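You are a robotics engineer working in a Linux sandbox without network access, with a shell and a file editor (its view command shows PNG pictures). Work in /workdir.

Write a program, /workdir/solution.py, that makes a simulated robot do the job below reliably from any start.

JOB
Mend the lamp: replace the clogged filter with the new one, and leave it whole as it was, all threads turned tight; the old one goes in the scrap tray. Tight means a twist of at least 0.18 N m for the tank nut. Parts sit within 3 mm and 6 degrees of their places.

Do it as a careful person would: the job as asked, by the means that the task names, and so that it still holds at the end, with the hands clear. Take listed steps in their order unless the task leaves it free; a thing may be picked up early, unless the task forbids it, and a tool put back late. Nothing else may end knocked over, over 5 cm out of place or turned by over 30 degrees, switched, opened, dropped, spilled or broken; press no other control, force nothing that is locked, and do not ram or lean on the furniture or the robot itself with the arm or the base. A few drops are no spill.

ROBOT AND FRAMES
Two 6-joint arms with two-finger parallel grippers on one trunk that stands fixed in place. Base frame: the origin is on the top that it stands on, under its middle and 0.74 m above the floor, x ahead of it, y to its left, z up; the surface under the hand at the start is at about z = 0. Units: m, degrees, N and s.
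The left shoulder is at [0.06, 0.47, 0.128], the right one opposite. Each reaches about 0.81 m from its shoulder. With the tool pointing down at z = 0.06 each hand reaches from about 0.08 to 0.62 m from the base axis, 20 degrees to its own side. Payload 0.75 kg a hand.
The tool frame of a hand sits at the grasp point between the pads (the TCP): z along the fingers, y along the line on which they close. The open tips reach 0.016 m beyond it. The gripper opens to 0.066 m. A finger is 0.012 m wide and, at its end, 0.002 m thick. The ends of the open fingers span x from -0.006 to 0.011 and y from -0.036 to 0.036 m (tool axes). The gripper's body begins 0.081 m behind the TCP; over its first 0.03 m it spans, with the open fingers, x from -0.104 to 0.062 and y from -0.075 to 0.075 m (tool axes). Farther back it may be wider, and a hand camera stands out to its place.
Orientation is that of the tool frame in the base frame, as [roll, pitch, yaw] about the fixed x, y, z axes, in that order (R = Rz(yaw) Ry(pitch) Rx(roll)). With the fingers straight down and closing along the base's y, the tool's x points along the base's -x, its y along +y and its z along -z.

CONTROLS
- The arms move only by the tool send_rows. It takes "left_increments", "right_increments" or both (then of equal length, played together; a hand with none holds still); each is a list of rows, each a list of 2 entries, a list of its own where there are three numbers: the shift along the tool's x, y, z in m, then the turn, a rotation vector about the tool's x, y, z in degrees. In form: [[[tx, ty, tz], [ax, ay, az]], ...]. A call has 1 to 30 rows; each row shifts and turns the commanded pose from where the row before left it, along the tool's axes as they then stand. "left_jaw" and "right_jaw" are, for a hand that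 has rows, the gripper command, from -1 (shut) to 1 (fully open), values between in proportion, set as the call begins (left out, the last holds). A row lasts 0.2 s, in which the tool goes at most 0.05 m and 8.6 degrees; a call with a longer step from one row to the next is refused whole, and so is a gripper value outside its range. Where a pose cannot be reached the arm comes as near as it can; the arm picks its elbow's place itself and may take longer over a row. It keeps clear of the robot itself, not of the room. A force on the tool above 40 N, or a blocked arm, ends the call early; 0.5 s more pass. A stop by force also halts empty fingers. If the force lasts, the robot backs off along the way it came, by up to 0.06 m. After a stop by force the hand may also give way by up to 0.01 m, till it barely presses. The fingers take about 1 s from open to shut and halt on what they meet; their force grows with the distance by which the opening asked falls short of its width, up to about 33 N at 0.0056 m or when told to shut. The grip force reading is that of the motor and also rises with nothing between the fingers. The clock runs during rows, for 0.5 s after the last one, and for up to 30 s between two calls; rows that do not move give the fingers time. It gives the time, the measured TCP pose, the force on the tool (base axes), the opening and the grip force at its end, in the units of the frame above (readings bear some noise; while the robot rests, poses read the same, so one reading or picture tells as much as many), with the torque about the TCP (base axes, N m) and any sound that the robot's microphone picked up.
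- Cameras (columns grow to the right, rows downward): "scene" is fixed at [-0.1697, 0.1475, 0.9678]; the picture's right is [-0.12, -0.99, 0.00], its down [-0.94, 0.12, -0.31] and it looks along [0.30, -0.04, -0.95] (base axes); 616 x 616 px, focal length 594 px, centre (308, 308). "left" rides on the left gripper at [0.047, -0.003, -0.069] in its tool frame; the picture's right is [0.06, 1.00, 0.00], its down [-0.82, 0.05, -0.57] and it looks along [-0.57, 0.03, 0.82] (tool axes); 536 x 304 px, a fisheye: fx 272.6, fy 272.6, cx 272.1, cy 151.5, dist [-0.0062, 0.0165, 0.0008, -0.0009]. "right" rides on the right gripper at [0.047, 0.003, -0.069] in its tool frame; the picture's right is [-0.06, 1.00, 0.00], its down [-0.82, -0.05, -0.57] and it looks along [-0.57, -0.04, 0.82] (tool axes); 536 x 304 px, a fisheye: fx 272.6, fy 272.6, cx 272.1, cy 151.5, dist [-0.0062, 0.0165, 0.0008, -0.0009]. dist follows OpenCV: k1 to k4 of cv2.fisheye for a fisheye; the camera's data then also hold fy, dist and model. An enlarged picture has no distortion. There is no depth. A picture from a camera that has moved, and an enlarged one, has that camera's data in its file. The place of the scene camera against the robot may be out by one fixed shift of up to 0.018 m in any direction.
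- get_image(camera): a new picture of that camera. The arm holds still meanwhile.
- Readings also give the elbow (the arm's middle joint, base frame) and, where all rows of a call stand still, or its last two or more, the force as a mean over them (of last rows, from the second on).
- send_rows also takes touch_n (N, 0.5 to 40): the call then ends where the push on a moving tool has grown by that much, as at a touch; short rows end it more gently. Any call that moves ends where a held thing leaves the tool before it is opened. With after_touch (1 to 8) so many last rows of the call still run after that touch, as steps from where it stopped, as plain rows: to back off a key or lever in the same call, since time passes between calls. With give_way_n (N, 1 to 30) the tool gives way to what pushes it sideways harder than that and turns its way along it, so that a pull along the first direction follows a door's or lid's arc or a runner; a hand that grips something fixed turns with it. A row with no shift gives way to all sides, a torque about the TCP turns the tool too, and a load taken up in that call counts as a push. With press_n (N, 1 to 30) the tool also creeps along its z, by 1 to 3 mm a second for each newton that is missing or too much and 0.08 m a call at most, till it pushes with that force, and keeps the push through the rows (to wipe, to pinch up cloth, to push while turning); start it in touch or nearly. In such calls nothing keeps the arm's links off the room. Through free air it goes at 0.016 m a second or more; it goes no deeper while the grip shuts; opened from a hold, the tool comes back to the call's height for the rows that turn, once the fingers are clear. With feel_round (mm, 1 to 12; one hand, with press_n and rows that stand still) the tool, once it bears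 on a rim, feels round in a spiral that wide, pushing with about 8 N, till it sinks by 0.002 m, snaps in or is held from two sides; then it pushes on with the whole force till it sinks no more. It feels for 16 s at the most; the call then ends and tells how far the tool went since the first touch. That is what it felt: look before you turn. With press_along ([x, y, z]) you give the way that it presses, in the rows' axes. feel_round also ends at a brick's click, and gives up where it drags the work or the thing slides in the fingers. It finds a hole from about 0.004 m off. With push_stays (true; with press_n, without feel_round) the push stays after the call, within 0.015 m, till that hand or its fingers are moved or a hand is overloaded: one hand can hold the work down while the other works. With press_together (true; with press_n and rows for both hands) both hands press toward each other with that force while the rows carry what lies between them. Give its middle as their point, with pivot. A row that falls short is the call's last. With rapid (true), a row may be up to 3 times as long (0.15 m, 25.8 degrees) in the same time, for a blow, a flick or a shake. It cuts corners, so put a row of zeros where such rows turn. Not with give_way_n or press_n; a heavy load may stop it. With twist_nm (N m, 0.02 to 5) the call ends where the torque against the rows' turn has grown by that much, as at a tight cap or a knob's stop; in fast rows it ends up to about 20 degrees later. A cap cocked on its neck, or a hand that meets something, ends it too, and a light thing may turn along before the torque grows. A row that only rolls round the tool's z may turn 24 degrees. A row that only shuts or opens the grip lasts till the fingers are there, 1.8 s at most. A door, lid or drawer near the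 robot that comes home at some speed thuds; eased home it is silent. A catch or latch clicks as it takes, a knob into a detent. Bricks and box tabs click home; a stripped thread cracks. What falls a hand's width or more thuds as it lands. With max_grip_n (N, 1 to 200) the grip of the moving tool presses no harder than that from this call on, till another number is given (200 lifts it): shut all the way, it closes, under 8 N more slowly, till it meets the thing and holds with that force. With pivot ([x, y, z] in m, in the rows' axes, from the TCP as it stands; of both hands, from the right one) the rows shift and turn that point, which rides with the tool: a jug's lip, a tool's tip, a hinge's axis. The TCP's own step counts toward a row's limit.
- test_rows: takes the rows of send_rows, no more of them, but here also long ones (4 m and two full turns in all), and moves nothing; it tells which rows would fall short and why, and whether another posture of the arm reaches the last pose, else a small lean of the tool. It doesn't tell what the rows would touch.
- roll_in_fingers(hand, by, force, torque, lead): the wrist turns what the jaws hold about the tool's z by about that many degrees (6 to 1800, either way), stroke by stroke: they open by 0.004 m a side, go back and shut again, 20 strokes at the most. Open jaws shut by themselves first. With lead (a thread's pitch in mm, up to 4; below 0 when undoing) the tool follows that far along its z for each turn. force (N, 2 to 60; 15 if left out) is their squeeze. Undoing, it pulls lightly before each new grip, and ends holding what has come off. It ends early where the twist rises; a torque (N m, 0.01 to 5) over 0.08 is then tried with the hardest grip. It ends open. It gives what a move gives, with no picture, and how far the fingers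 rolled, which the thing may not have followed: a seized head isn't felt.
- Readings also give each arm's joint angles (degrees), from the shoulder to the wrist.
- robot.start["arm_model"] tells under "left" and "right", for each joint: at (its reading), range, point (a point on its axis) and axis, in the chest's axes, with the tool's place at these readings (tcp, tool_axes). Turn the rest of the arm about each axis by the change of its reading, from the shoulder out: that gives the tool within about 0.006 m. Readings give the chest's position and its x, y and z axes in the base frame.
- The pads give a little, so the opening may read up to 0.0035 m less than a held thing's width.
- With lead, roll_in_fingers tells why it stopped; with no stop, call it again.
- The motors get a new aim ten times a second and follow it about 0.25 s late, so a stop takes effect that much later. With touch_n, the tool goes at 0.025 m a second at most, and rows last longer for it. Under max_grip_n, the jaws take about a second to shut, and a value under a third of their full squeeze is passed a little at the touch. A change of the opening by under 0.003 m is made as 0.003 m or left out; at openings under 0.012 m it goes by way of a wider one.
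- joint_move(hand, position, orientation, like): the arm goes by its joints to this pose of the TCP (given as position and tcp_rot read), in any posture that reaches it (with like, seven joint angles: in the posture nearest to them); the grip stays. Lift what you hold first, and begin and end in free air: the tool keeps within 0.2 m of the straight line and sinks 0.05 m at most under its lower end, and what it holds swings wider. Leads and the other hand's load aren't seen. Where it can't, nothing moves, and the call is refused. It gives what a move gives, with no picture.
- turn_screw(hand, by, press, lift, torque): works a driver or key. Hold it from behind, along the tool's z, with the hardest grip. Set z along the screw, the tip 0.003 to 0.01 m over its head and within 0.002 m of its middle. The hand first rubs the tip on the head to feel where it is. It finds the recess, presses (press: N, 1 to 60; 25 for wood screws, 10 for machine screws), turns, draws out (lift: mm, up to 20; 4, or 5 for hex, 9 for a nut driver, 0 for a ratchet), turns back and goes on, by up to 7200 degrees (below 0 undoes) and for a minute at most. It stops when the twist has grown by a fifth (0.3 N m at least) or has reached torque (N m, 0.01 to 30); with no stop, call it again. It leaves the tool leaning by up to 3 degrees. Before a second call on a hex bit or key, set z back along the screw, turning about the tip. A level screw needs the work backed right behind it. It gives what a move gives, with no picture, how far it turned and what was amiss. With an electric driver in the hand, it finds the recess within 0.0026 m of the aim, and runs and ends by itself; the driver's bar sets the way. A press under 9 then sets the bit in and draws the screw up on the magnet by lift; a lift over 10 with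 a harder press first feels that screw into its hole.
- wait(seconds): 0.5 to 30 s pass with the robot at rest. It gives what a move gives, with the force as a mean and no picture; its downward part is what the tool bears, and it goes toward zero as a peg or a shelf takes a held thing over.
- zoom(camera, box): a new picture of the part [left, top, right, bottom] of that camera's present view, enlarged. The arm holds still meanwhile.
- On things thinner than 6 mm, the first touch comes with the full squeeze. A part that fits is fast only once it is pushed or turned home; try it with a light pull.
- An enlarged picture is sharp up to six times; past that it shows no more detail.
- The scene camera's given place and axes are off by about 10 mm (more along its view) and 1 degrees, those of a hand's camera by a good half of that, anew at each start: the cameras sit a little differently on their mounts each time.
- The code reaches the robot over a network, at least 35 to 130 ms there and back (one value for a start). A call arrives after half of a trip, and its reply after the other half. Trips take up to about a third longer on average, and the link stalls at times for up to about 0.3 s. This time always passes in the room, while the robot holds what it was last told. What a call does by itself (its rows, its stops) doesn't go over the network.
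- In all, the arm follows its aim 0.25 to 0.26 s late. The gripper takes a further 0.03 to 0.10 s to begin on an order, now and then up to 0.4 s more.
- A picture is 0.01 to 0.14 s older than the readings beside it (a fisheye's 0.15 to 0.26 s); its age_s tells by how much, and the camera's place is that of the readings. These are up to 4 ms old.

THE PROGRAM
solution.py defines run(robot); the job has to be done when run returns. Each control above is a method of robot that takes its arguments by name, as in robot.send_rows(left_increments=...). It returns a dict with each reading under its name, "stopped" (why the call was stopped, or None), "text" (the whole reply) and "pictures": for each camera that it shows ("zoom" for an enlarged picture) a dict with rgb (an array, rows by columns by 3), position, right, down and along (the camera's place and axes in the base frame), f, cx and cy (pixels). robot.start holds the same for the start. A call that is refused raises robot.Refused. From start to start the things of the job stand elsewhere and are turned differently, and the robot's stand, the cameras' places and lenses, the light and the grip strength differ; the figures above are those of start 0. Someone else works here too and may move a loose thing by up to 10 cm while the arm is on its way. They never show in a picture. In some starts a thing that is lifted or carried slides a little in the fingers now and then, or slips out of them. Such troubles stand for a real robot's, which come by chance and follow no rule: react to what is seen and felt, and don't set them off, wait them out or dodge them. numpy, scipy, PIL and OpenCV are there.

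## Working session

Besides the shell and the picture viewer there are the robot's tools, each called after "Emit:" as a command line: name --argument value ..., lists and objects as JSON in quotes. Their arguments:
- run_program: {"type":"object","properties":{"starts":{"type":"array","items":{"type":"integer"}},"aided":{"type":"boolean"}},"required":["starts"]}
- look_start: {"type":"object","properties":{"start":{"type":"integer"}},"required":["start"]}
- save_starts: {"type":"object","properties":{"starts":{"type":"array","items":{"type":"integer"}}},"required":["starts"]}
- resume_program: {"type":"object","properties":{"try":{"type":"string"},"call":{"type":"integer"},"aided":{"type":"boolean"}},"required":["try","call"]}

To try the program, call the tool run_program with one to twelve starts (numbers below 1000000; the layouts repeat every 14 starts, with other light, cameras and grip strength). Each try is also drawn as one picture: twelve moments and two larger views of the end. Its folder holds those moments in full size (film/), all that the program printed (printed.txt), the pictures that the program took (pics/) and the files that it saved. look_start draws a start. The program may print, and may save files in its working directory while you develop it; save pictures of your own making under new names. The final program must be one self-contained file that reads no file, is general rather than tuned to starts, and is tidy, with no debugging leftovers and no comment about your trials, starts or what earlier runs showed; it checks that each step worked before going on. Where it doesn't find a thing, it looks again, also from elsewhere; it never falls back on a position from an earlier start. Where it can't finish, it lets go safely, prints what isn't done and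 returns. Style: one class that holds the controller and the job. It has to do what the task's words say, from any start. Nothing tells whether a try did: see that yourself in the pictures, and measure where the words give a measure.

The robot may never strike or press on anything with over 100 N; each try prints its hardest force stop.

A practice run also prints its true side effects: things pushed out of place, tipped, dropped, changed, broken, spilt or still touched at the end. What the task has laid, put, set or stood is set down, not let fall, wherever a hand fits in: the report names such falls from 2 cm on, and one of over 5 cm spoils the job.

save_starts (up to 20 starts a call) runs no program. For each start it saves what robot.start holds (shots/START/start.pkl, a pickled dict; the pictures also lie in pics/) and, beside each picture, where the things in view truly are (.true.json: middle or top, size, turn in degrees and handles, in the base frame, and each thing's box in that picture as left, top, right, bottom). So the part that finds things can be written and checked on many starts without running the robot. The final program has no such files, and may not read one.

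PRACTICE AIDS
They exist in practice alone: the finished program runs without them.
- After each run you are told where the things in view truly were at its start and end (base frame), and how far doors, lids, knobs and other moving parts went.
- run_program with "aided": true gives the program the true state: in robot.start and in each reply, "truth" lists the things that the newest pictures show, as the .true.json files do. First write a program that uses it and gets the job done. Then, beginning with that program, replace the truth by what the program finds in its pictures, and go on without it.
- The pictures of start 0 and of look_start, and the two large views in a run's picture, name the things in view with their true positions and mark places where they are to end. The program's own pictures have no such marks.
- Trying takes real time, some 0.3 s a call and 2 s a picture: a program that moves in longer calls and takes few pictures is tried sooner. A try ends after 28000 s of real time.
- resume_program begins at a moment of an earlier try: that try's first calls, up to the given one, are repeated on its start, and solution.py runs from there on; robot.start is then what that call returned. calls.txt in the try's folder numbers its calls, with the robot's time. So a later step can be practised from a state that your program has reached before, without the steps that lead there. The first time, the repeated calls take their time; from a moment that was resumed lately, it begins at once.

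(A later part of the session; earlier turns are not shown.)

```bash
cd /workdir && cat build.sh && wc -l src/*.py devpart.py && cat src/a_head.py src/b_geom.py
```

```text
cd /workdir
cat src/*.py | grep -v "self.note(" > mend.py
cat src/*.py devpart.py > dev.py
cp dev.py solution.py
   94 src/a_head.py
  146 src/b_geom.py
  350 src/c_vis.py
  277 src/d_ctl.py
  180 src/e_job.py
  449 src/f_hold.py
  175 src/g_steps.py
    3 src/z_run.py
   84 devpart.py
 1758 total
"""Mend the carbide lamp: take it apart, swap its filter and put it together again.

Every part is a solid of revolution whose outline is fitted to enlarged pictures.  The arms are
soft, so each fine move is steered by what the hand cameras see: the working hand's own camera
gives the part's place between the fingers, and the other hand watches the rod from the side.
"""
from types import SimpleNamespace

import cv2
import numpy as np
from scipy.spatial.transform import Rotation

UP = np.array([0.0, 0.0, 1.0])
SIDE = {"left": 1, "right": -1}
OTHER = {"left": "right", "right": "left"}
JOINTS = [0, 1, 3, 4, 5, 6]
FULL_OPENING = 0.066
TABLE = (-0.12, 0.48, -0.42, 0.42)  # the stretch that is searched: x from, x to, y from, y to
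CELL = 0.002
BOARD_TOP = 0.010
TRAY_SIZE = np.array([0.13, 0.10])
TRAY_FLOOR = 0.004
TRAY_RIM = 0.022
CLEAR = 0.145  # fingertips and what they carry cross the table above this height

# Poses of the left hand for looking round (position, yaw, pitch); the right one mirrors them.
LOOKOUTS = {
    "middle": ((0.12, 0.25, 0.24), 90, 18),
    "board": ((0.05, 0.22, 0.24), 180, -25),
    "ahead": ((0.14, 0.22, 0.24), 180, 15),
    "below": ((0.12, 0.24, 0.24), 180, -5),
    "beside": ((0.12, 0.27, 0.24), 90, -20),
}


def profile(*corners):
    """Rows of radius, height and whether that rim shows as an edge; given in mm."""
    return np.array([(c[0] / 1000, c[1] / 1000, len(c) == 2) for c in corners], float)


POT = profile((41, 0), (41, 2.8), (35, 7), (35, 16, 0), (35.8, 17.4), (35, 18.9), (35, 30, 0),
              (35.8, 31.5), (35, 33), (35, 40), (32.5, 40), (32.5, 46.5), (31, 48), (4, 48),
              (4, 126.8, 0), (2.8, 128))
TANK = profile((36, 0), (36, 8), (35.5, 9), (35.5, 33), (36.1, 34), (35.5, 35), (35.5, 50),
               (32.9, 55), (15, 60), (15, 77), (14, 78), (4.5, 78))
NUT = profile((13.2, 0), (14, 0.8), (14, 13.2), (13.2, 14), (5.2, 14))
CUP = profile((22.5, 0), (22.5, 15), (21.5, 16.6), (4.5, 16.6))
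FILTER = profile((17.8, 0), (19, 1.1), (19, 20.9), (17.8, 22), (5.7, 22))
ROD_TOP = POT[-1, 1]
REFLECTOR = profile((8.6, 0, 0), (19.3, 5.25, 0), (25.1, 10.5))
REFLECTOR_AT = (0.036, 0.0311)  # out from the tank's axis, and above its base


def part(shape, colour, seat, spread, width, tips, force, entry):
    """seat: height of its base on the lamp; spread: radius of the room it takes; width and force:
    of the grip; tips and entry: how far above its base the fingertips end and its bore begins."""
    return SimpleNamespace(shape=shape, height=shape[-1, 1], colour=colour, seat=seat, spread=spread,
                           width=width, tips=tips, force=force, entry=entry)


PARTS = {
    "nut": part(NUT, "copper", 0.118, 0.014, 0.028, 0.0055, 200, 0.0),
    "tank": part(TANK, "brass", 0.040, 0.052, 0.030, 0.064, 200, 0.033),
    "cup": part(CUP, "steel", 0.056, 0.023, 0.045, 0.004, 12, 0.014),
    "old filter": part(FILTER, "dark", 0.048, 0.019, 0.038, 0.007, 5, 0.0),
    "new filter": part(FILTER, "white", 0.048, 0.019, 0.038, 0.007, 5, 0.0),
}

# The silhouette of a finger in the tool frame, from its inner face outward: the outer edge,
# the end and the inner edge.
FINGER = np.array([(13.2, 12.4, -8.8), (8.05, 1.47, 16.2), (8.05, 0.12, 16.2), (-1.67, 0.0, 16.0),
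                   (-14.8, 3.8, -19.0)]) / 1000
TIP = 0.016

# Points on the outside of a hand, in the tool frame: fingers, their links, camera and body.
HULL = np.array([(x, y, z) for xs, half, z in (((-0.006, 0.011), 0.038, TIP), ((-0.018, 0.018), 0.055, -0.03),
                                               ((0.035, 0.07), 0.02, -0.06),
                                               ((-0.104, -0.05, 0, 0.062), 0.075, -0.081))
                 for x in xs for y in np.linspace(-half, half, 5)])
TRUNK_RADIUS = 0.03
SHOULDER_RADIUS = 0.075
FRONT = 0.29  # the hands stay behind this x where they have the choice

STROKE = (120, 240)  # the yaws between which a hand turns the nut
THREAD = 0.008  # the nut comes free this far above its seat
TIGHT = 0.24  # the least twist (N m) that is accepted, with a margin for the reading's noise
SLANT = 38  # how far (degrees) a hand can lean with its fingertips near the table
ATTEMPTS = 6


class Setback(Exception):
    """A step went wrong in a way that another attempt may mend."""


# ---------------------------------------------------------------------------------- geometry

def unit(v):
    return v / (np.linalg.norm(v, axis=-1, keepdims=True) + 1e-15)


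def rot(vector):
    return Rotation.from_rotvec(vector).as_matrix()


def rotvec(matrix):
    return Rotation.from_matrix(matrix).as_rotvec()


def swing(a, b):
    """The shortest rotation that takes direction a to direction b."""
    normal = np.cross(a, b)
    return rot(unit(normal) * np.arctan2(np.linalg.norm(normal), a @ b))


def angle(a, b):
    return np.degrees(np.arctan2(np.linalg.norm(np.cross(a, b)), a @ b))


def wrap(degrees):
    return (degrees + 180) % 360 - 180


def pointing_down(yaw, pitch=0.0):
    """Tool axes with the fingers down and x heading to yaw; pitch swings them away from x."""
    x = np.array([np.cos(np.radians(yaw)), np.sin(np.radians(yaw)), 0.0])
    return np.column_stack([x, np.cross(-UP, x), -UP]) @ rot([0, -np.radians(pitch), 0])


def yaw_of(axes):
    """The heading of the tool's x, in degrees from 0 to 360."""
    return np.degrees(np.arctan2(axes[0, 1], -axes[1, 1])) % 360


def solid(shape, base, axis=UP, squash=np.eye(3), score=0.0):
    """A solid of revolution that stands on the point base; squash is its deformation in a grip."""
    return SimpleNamespace(shape=shape, base=np.array(base, float), axis=np.array(axis, float),
                           squash=squash, score=score)


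def moved(body, base, axis=None, score=0.0):
    return solid(body.shape, base, body.axis if axis is None else axis, body.squash, score)


def frame_of(body):
    """The map from the solid's own coordinates to the base axes."""
    return body.squash @ swing(UP, body.axis)


def along(body, height):
    return body.base + body.axis * height


def middle_of(body):
    return along(body, body.shape[-1, 1] / 2)


def lies(body):
    return angle(body.axis, UP) > 55


def lowest(body):
    """The height of the solid's lowest point."""
    return body.base[2] + np.min(body.shape[:, 1] * body.axis[2] - body.shape[:, 0] * np.linalg.norm(body.axis[:2]))


def resting(shape, place, tilt=0.0, heading=0.0):
    """A solid that leans so far towards this heading, with its middle over a place on the ground."""
    body = solid(shape, place, rot(UP * np.radians(heading)) @ rot([0, np.radians(tilt), 0]) @ UP)
    return moved(body, 2 * body.base - np.r_[middle_of(body)[:2], lowest(body)])


def stack(heights, without=None):
    """The shape of the pot with parts on its rod, given by name with their heights, lowest first."""
    shape = POT[:-2]
    for name, height in heights.items():
        if name != without:
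            piece = PARTS[name].shape + [0, height, 0]
            below = POT[:10] if name == "tank" else shape[shape[:, 1] <= height + 1e-9]
            if below[-1, 1] < height - 1e-9:
                below = np.vstack([below, (below[-1, 0], height, 0)])
            shape = np.vstack([below, piece])
    return shape if shape[-1, 1] > POT[-2, 1] else np.vstack([shape, (POT[-2, 0], shape[-1, 1], 0), POT[-2:]])


def arm_chain(model, chest):
    """The six moving joints of an arm, from the robot's own model."""
    return SimpleNamespace(
        rest=np.radians(np.array(model["at"])[JOINTS]),
        points=np.array(model["point"])[JOINTS] + chest,
        axes=unit(np.array(model["axis"], float)[JOINTS]),
        limits=np.radians(np.array(model["range"])[JOINTS]),
        tcp=np.array(model["tcp"]) + chest,
        tool=Rotation.from_matrix(np.array(model["tool_axes"]).T).as_matrix())


def forward(chain, q):
    """Tool position, tool axes and Jacobian at joint angles q."""
    turn, shift, axes, points = np.eye(3), np.zeros(3), [], []
    for point, axis, step in zip(chain.points, chain.axes, rot(chain.axes * (q - chain.rest)[:, None])):
        axes.append(turn @ axis)
        points.append(turn @ point + shift)
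        shift = shift + turn @ (point - step @ point)
        turn = turn @ step
    tcp, axes = turn @ chain.tcp + shift, np.array(axes)
    return tcp, turn @ chain.tool, np.vstack([np.cross(axes, tcp - np.array(points)).T, axes.T])


def inverse(chain, position, axes, q):
    """Joint angles near q that give this tool pose, or None where there are none."""
    for _ in range(40):
        at, turn, jacobian = forward(chain, q)
        error = np.r_[position - at, rotvec(axes @ turn.T)]
        if np.abs(error).max() < 1e-6:
            return q
        step = np.linalg.solve(jacobian.T @ jacobian + 1e-6 * np.eye(6), jacobian.T @ error)
        q = q + step * min(1, 0.3 / np.abs(step).max())
    return None


def joint_lag(chain, q, direction):
    """How far each joint rests from its command after moving in the given direction."""
    tcp, axes, _ = forward(chain, q)
    extra = np.linalg.norm((tcp - 0.2 * axes[:, 2] - chain.points[1])[:2]) - 0.26
    rising = [-0.15, -0.25 + 1.75 * extra, -0.15, -0.15, -0.15, -0.2]
    falling = [0.15, 1.6 + 4.5 * extra, 0.4, 0.15, 0.25, 0.2]
    return np.radians(np.where(direction > 0, rising, falling))


def rows_between(start, goal):
    """Rows for send_rows that lead from one pose to another."""
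    (p0, axes), (p1, end) = start, goal
    turn = rotvec(axes.T @ end)
    count = int(max(np.linalg.norm(p1 - p0) / 0.045, np.degrees(np.linalg.norm(turn)) / 8)) + 1
    rows = []
    for _ in range(count):
        rows.append([(axes.T @ (p1 - p0) / count).tolist(), np.degrees(turn / count).tolist()])
        axes = axes @ rot(turn / count)
    return rows
```

```bash
cd /workdir && cat src/c_vis.py
```

```text
# ------------------------------------------------------------------------------------ vision

def make_view(picture):
    """A picture with its camera; the square root of the levels evens out the grain."""
    rgb = np.asarray(picture["rgb"])
    axes = np.array([picture["right"], picture["down"], picture["along"]], float)
    return SimpleNamespace(
        rgb=rgb, image=np.sqrt(rgb.astype(np.float32) + 6), eye=np.array(picture["position"], float),
        axes=Rotation.from_matrix(axes).as_matrix(), focal=picture["f"],
        centre=np.array([picture["cx"], picture["cy"]]) - 0.5,
        dist=picture["dist"] if picture.get("model") == "fisheye" else None,
        free=np.ones(rgb.shape[:2], np.uint8), responses={})


def project(view, points):
    local = (points - view.eye) @ view.axes.T
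    if view.dist is None:
        return view.centre + view.focal * local[..., :2] / np.maximum(local[..., 2:], 1e-4)
    radius = np.hypot(local[..., 0], local[..., 1]) + 1e-12
    theta = np.arctan2(radius, local[..., 2])
    bent = theta * np.polyval(np.r_[view.dist[::-1], 1], np.minimum(theta, 1.5) ** 2)
    return view.centre + view.focal * (bent / radius)[..., None] * local[..., :2]


def sample(image, pixels):
    """The image's values at pixels of any array shape; zero outside."""
    flat = np.clip(pixels.reshape(-1, 2), -99, 9999).astype(np.float32)
    grid = np.concatenate([flat, np.zeros((-len(flat) % 1024, 2), np.float32)]).reshape(-1, 1024, 2)
    values = cv2.remap(image, grid, None, cv2.INTER_LINEAR)
    return values.reshape(grid.size // 2, -1)[:len(flat)].reshape(pixels.shape[:-1] + (-1,))


def in_sight(view, points):
    return sample(view.free, project(view, points))[..., 0] > 0


def normals(view, points, tangents):
    """Pixels of points on curves, and the curves' normals in the picture."""
    pixels = project(view, points)
    ahead = unit(project(view, points + 1e-4 * tangents) - pixels)
    return pixels, np.c_[-ahead[:, 1], ahead[:, 0]]


def hides(body, eye, points):
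    """Which of the points the body hides from the eye."""
    frame = np.linalg.inv(frame_of(body)).T
    steps = np.r_[0.0006, 0.001, np.arange(0.0015, 0.012, 0.001), np.arange(0.012, 0.16, 0.003)]
    ray = (points[:, None] + unit(eye - points)[:, None] * steps[:, None] - body.base) @ frame
    heights = body.shape[:, 1] + np.arange(len(body.shape)) * 1e-8
    wall = np.interp(ray[..., 2], heights, body.shape[:, 0], 0, 0)
    return (np.hypot(ray[..., 0], ray[..., 1]) < wall - 2e-5).any(1)


def outline(body, eye, spacing, others=()):
    """Points and tangents of the body's rims and silhouette as seen from the eye."""
    frame = frame_of(body)
    local = np.linalg.solve(frame, eye - body.base)
    points, tangents = [], []
    for radius, height, shows in body.shape:
        if shows:
            count = int(np.clip(2 * np.pi * radius / spacing, 12, 160))
            phi = (np.arange(count) + 0.5) * 2 * np.pi / count
            points.append(np.c_[radius * np.cos(phi), radius * np.sin(phi), np.full(count, height)])
            tangents.append(np.c_[-np.sin(phi), np.cos(phi), np.zeros(count)])
    distance, bearing = np.hypot(local[0], local[1]) + 1e-9, np.arctan2(local[1], local[0])
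    for (r0, z0, _), (r1, z1, _) in zip(body.shape, body.shape[1:]):
        cosine = (r0 + (r1 - r0) / max(z1 - z0, 1e-9) * (local[2] - z0)) / distance
        if z1 - z0 < 0.002 or abs(cosine) >= 1:
            continue
        seen = (z1 - z0) * np.sqrt(1 - cosine ** 2) * distance / np.linalg.norm(local - z0 * UP)
        count = int(max(2, 1.5 * seen / spacing))
        for phi in (bearing + np.arccos(cosine), bearing - np.arccos(cosine)):
            out = np.array([np.cos(phi), np.sin(phi), 0])
            low, high = r0 * out + z0 * UP, r1 * out + z1 * UP
            points.append(low + ((np.arange(count) + 0.5) / count)[:, None] * (high - low))
            tangents.append(np.tile(unit(high - low), (count, 1)))
    points, tangents = np.vstack(points) @ frame.T + body.base, np.vstack(tangents) @ frame.T
    for cover in (body, *others):
        keep = ~hides(cover, eye, points)
        points, tangents = points[keep], tangents[keep]
    return points, tangents


def peak(values, index):
    """The offset from index of a parabola's top through each row's neighbouring values."""
    rows = np.arange(len(values))
    left, top, right = (values[rows, index + k] for k in (-1, 0, 1))
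    return np.clip(0.5 * (left - right) / np.minimum(left - 2 * top + right, -1e-9), -0.5, 0.5)


def find_edges(view, pixels, across, reach):
    """The distance from each pixel to the best edge within reach, and how clear that edge is."""
    steps = np.arange(-reach - 4, reach + 5)
    sideways = np.c_[across[:, 1], -across[:, 0]][:, None, None] * np.arange(-2, 3)[:, None]
    scan = np.clip(pixels[:, None, None] + across[:, None, None] * steps[:, None, None] + sideways,
                   0, np.array(view.free.shape[::-1]) - 1)
    level = sample(view.image, scan).mean(2)
    slope = np.linalg.norm(2 * (level[:, 3:-1] - level[:, 1:-3]) + level[:, 4:] - level[:, :-4], axis=2) / 8
    inner, steps = slope[:, 1:-1], steps[3:-3]
    crest = (inner >= slope[:, :-2]) & (inner >= slope[:, 2:])
    best = np.argmax(crest * np.sqrt(inner) * np.exp(-0.5 * (steps / (0.6 * reach)) ** 2), 1)
    strength = inner[np.arange(len(best)), best] / max(np.percentile(slope, 30), 1e-3)
    return steps[best] + peak(slope, best + 1), np.clip((strength - 2.5) / 3, 0, 1)


def fit(view, guess, spread, others=(), reaches=(14, 9, 6, 4, 3, 2, 2)):
    """Move the solid onto the picture's edges.  spread: how far the guess may be off sideways,
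    in height (m) and in tilt (degrees).  The score is the share of the outline that was met."""
    prior = 1 / np.array([spread[0], spread[0], spread[1], *np.radians([spread[2]] * 2)]) ** 2
    body = guess
    for reach in reaches:
        spacing = 6 * np.linalg.norm(view.eye - along(body, body.shape[:, 1].mean())) / view.focal
        points, tangents = outline(body, view.eye, spacing, others)
        keep = in_sight(view, points) if len(points) else []
        if np.sum(keep) < 25:
            return moved(guess, guess.base)
        points, tilts = points[keep], swing(UP, body.axis)[:, :2]
        pixels, across = normals(view, points, tangents[keep])
        offset, clarity = find_edges(view, pixels, across, reach)
        shifts = np.stack([((project(view, points + 1e-5 * e) - pixels) * across).sum(1) / 1e-5
                           for e in np.eye(3)], 1)
        jacobian = np.c_[shifts, np.cross(points - body.base, shifts) @ tilts]
        pull = prior * np.r_[guess.base - body.base, np.cross(body.axis, guess.axis) @ tilts]
        step = np.zeros(5)
        for scale in (reach, reach / 2, reach / 3, reach / 3):
            weight = clarity / (1 + ((offset - jacobian @ step) / scale) ** 2) ** 2 / 4
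            information = jacobian.T @ (jacobian * weight[:, None]) + np.diag(prior)
            step = np.linalg.solve(information, jacobian.T @ (weight * offset) + pull)
        score = np.mean(clarity * np.exp(-0.5 * (offset - jacobian @ step) ** 2))
        body = moved(body, body.base + step[:3], rot(tilts @ step[3:]) @ body.axis, float(score))
    return body


def edge_directions(view, blur):
    """Each pixel's edge direction as a doubled angle, of length near one on a clear edge."""
    if blur not in view.responses:
        smooth = cv2.GaussianBlur(view.image, (0, 0), blur)
        gx, gy = cv2.Sobel(smooth, -1, 1, 0) / 8, cv2.Sobel(smooth, -1, 0, 1) / 8
        xx, yy, xy = (gx * gx).sum(2), (gy * gy).sum(2), (gx * gy).sum(2)
        weight = view.free / (xx + yy + (0.35 / blur) ** 2)
        view.responses[blur] = np.dstack([(xx - yy) * weight, 2 * xy * weight]).astype(np.float32)
    return view.responses[blur]


def match(view, points, tangents, shifts, blur):
    """How well curves agree with the picture's edges under each of the shifts."""
    if not len(points):
        return np.zeros(len(shifts))
    pick = np.linspace(0, len(points) - 1, min(120, len(points))).astype(int)
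    _, n = normals(view, points[pick], tangents[pick])
    doubled = np.c_[n[:, 0] ** 2 - n[:, 1] ** 2, 2 * n[:, 0] * n[:, 1]]
    seen = sample(edge_directions(view, blur), project(view, points[pick] + shifts[:, None]))
    return (seen * doubled).sum(2).mean(1)


def locate(view, guess, spread, others=()):
    """Search around the guess, then fit from the best few places."""
    middle = along(guess, guess.shape[:, 1].mean())
    pixel = np.linalg.norm(middle - view.eye) / view.focal
    span = 2 * spread[0]
    step = max(span / 16, 2 * pixel)
    grid = np.arange(-np.ceil(span / step), np.ceil(span / step) + 1) * step
    depths = np.arange(-2, 3) * spread[1] * 0.8 if spread[1] > 0.003 else [0]
    shifts = np.array([(x, y, z) for z in depths for x in grid for y in grid])
    shifts = shifts @ swing(UP, unit(view.eye - middle)).T
    agreement = match(view, *outline(guess, view.eye, 0.002, others), shifts,
                      round(max(1.0, 0.5 * step / pixel), 1))
    fits = []
    for _ in range(3):
        shift = shifts[np.argmax(agreement)]
        fits.append(fit(view, moved(guess, guess.base + shift), spread, others))
        agreement[np.linalg.norm(shifts - shift, axis=1) < 2.5 * step] = -1
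    return max(fits, key=lambda body: body.score)


def locate_loose(view, guess, spread):
    """Locate a solid that may stand, lean or lie; standing is preferred."""
    middle, ground = middle_of(guess), lowest(guess)

    def attempt(tilt, heading):
        body = resting(guess.shape, (0, 0, ground), tilt, heading)
        seen = view.eye + (middle - view.eye) * (middle_of(body) - view.eye)[2] / (middle - view.eye)[2]
        return locate(view, moved(body, body.base + np.r_[seen[:2], 0]), (*spread, 15 if tilt else 1))

    fits = [attempt(0, 0)] + [locate(view, guess, (*spread, 4))] * (angle(guess.axis, UP) > 3)
    if max(body.score for body in fits) < 0.5:
        fits += [attempt(tilt, heading) for tilt, step in ((22, 60), (90, 30)) for heading in range(0, 360, step)]
    return max(fits, key=lambda body: body.score - 0.008 * min(angle(body.axis, UP), 10))


def finger_corners(opening, side):
    return (FINGER + [0, opening / 2, 0]) * [1, side, 1]


def finger_edges(opening):
    """Points and tangents on the silhouettes of both fingers, in the tool frame."""
    points, tangents = [], []
    for side in (1, -1):
        corners = finger_corners(opening, side)
        for start, end, count in zip(corners, corners[1:], (14, 2, 6, 14)):
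            points.append(np.linspace(start, end, count + 2)[1:-1])
            tangents.append(np.tile(unit(end - start) * side, (count, 1)))
    return np.vstack(points), np.vstack(tangents)


def mask_fingers(view, opening, position, axes):
    """Mark what the camera's own fingers cover, and the picture's border, as not free."""
    for side in (1, -1):
        c = finger_corners(opening, side)
        ring = [c[1] + 2.6 * (c[0] - c[1]), c[1], c[2], c[3], c[3] + 2.4 * (c[4] - c[3]),
                np.array([-0.02, side * (opening / 2 + 0.09), -0.068])]
        edge = np.vstack([np.linspace(a, b, 12) for a, b in zip(ring, ring[1:] + ring[:1])])
        pixels = np.clip(project(view, position + edge @ axes.T), -20000, 20000)
        cv2.fillPoly(view.free, [np.round(pixels).astype(np.int32)], 0)
    margin = 2 * int(2 + view.focal / 300) + 1
    view.free = cv2.erode(view.free, np.ones((margin, margin), np.uint8), borderValue=0)


def fit_mount(views, openings):
    """Correct the views' common camera pose, given in the tool frame, so that the fingers'
    silhouettes meet their model.  Returns the share of the silhouettes that was met."""
    models = [finger_edges(opening) for opening in openings]
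    shades = [np.minimum(view.image.mean(2), 8) for view in views]
    grid = np.arange(-0.022, 0.0221, 0.001)
    shifts = np.array([(x, y, z) for x in grid for y in grid for z in grid[1::3]])
    agreement = 0
    for view, shade, (points, tangents) in zip(views, shades, models):
        smooth = cv2.GaussianBlur(shade, (0, 0), 3)
        slope = np.dstack([cv2.Sobel(smooth, -1, 1, 0), cv2.Sobel(smooth, -1, 0, 1)])
        seen = sample(slope, project(view, points[::2] - shifts[:, None]))
        agreement = agreement + (seen * normals(view, points[::2], tangents[::2])[1]).sum((1, 2))
    eye, axes = views[0].eye + shifts[np.argmax(agreement)], views[0].axes
    prior, turned = 1 / np.r_[[0.01] * 3, np.radians([0.5] * 3)] ** 2, np.zeros(3)
    for reach in (12, 8, 5, 3, 3):
        rows, offsets, clear = [], [], []
        for view, shade, (points, tangents) in zip(views, shades, models):
            view.eye, view.axes = eye, axes
            pixels, across = normals(view, points, tangents)
            steps = np.arange(-reach - 2, reach + 3)
            level = sample(shade, pixels[:, None] + across[:, None] * steps[:, None])[..., 0]
            rise = level[:, 2:] - level[:, :-2]
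            best = np.argmax(rise[:, 1:-1], 1) + 1
            inside = level.min(1) > 0
            moves = np.stack([((project(view, points - 1e-5 * e) - pixels) * across).sum(1) / 1e-5
                              for e in np.eye(3)], 1)
            rows.append(np.c_[moves, np.cross(points - eye, moves)][inside])
            offsets.append((steps[best + 1] + peak(rise, best))[inside])
            clear.append((rise[:, 1:-1].max(1) > 0.8)[inside])
        jacobian, offset, clear = np.vstack(rows), np.concatenate(offsets), np.concatenate(clear)
        step = np.zeros(6)
        for scale in (reach, reach / 2, reach / 4):
            weight = clear / (1 + ((offset - jacobian @ step) / scale) ** 2) ** 2
            step = np.linalg.solve(jacobian.T @ (jacobian * weight[:, None]) + np.diag(prior),
                                   jacobian.T @ (weight * offset) - prior * np.r_[0, 0, 0, turned])
        eye, axes, turned = eye + step[:3], axes @ rot(step[3:]).T, turned + step[3:]
    for view in views:
        view.eye, view.axes = eye, axes
    return np.mean(clear & (np.abs(offset - jacobian @ step) < 1.5))


def coloured(rgb, colour):
    """Which pixels may belong to a thing of this colour."""
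    r, g, b = np.moveaxis(rgb.astype(np.float32) + 4, -1, 0)
    low, high = np.minimum(np.minimum(r, g), b), np.maximum(np.maximum(r, g), b)
    return {"brass": (r > 1.35 * b) & (g > 1.18 * b),
            "copper": (r > 1.25 * g) & (g > 1.12 * b),
            "white": (low > 70) & (high < 1.55 * low),
            "steel": (low > 25) & (r < 1.38 * g),
            "dark": (high < 110) & (high < 1.7 * low),
            "red": (r > 1.42 * g) & (r - g > 1.7 * (g - b))}[colour]


def skin(body, eye):
    """Points spread over the surface of the body that faces the eye."""
    lengths = np.linalg.norm(np.diff(body.shape[:, :2], axis=0), axis=1)
    area = np.r_[0, np.cumsum(lengths * (body.shape[1:, 0] + body.shape[:-1, 0]))]
    share, phi = np.linspace(0.02, 0.98, 120) * area[-1], np.arange(120) * 2.4
    radius, height = (np.interp(share, area, body.shape[:, k]) for k in (0, 1))
    points = np.c_[radius * np.cos(phi), radius * np.sin(phi), height] @ frame_of(body).T + body.base
    return points[~hides(body, eye, points)]


def colour_share(view, body, colour):
    points = skin(body, view.eye)
    points = points[in_sight(view, points)]
    return coloured(sample(view.rgb, project(view, points)), colour).mean() if len(points) else 0.0


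def sweep(view, templates, colour, count):
    """The places on the table where the picture looks most like one of these solids at the origin."""
    grid = np.arange(-10, 10) * 0.003
    shifts = np.array([(x, y, 0) for x in grid for y in grid])
    tint = (coloured(view.rgb, colour) * view.free).astype(np.float32)
    candidates = []
    for corner in table_grid(BOARD_TOP / 2)[15::30, 15::30].reshape(-1, 3):
        for body in (moved(template, template.base + corner) for template in templates):
            near = np.linalg.norm(corner - view.eye) < view.focal * 0.0021
            if near and in_sight(view, middle_of(body) + shifts[::7]).any():
                share = sample(tint, project(view, skin(body, view.eye)[::2] + shifts[:, None])).mean((1, 2))
                agreement = share * match(view, *outline(body, view.eye, 0.004), shifts, 1.0)
                candidates += [moved(body, body.base + shifts[k], score=agreement[k])
                               for k in np.argsort(agreement)[-12:] if agreement[k] > 0.1]
    found = []
    for body in sorted(candidates, key=lambda candidate: -candidate.score):
        if all(np.linalg.norm(middle_of(body) - middle_of(other)) > 1.2 * body.shape[:, 0].max() for other in found):
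            found.append(body)
    return found[:count]


def reflector(tank, heading):
    out = swing(UP, tank.axis) @ rot(UP * np.radians(heading))[:, 0]
    return solid(REFLECTOR, along(tank, REFLECTOR_AT[1]) + out * REFLECTOR_AT[0], out)


def heading_in(view, tank):
    """Which way the tank's reflector faces (degrees), and how well it is seen."""
    headings, scores = np.arange(0, 360, 2), []
    for heading in headings:
        points, tangents = outline(reflector(tank, heading), view.eye, 0.002, [tank])
        keep = in_sight(view, points) if len(points) else np.zeros(0, bool)
        scores.append(match(view, points[keep], tangents[keep], np.zeros((1, 3)), 1.5)[0] * keep.sum() / 80)
    best = np.argmax(scores)
    return headings[best] + 2 * peak(np.roll(scores, 1 - best)[None], np.array([1]))[0], scores[best]


def table_grid(height):
    x, y = np.meshgrid(np.arange(TABLE[0], TABLE[1], CELL), np.arange(TABLE[2], TABLE[3], CELL), indexing="ij")
    return np.dstack([x, y, np.full(x.shape, height)])


def patches(view, colour, height):
    """The connected patches of a colour on the table's grid, the largest first."""
    pixels = project(view, table_grid(height))
    tint = coloured(cv2.GaussianBlur(view.rgb, (0, 0), 1), colour) * view.free
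    cells = cv2.morphologyEx(sample(tint, pixels)[..., 0], cv2.MORPH_OPEN, np.ones((3, 3), np.uint8))
    count, labels, stats, _ = cv2.connectedComponentsWithStats(cells, connectivity=4)
    return [labels == k for k in sorted(range(1, count), key=lambda k: -stats[k, 4]) if stats[k, 4] > 300]


def tray_in(view, floor):
    """The middle of the scrap tray and the heading of its long side, or None."""
    for patch in patches(view, "red", floor + TRAY_RIM):
        points = table_grid(0)[patch][:, :2].astype(np.float32)
        corners = cv2.boxPoints(cv2.minAreaRect(points))
        short, long = sorted(np.diff(corners[:3], axis=0), key=np.linalg.norm)
        sides = np.array([np.linalg.norm(long), np.linalg.norm(short)])
        if np.all(np.abs(sides / TRAY_SIZE - 1.03) < 0.2) and len(points) * CELL ** 2 > 0.55 * sides.prod():
            return SimpleNamespace(middle=np.r_[corners.mean(0), floor + TRAY_FLOOR], long=np.r_[unit(long), 0])
    return None
```

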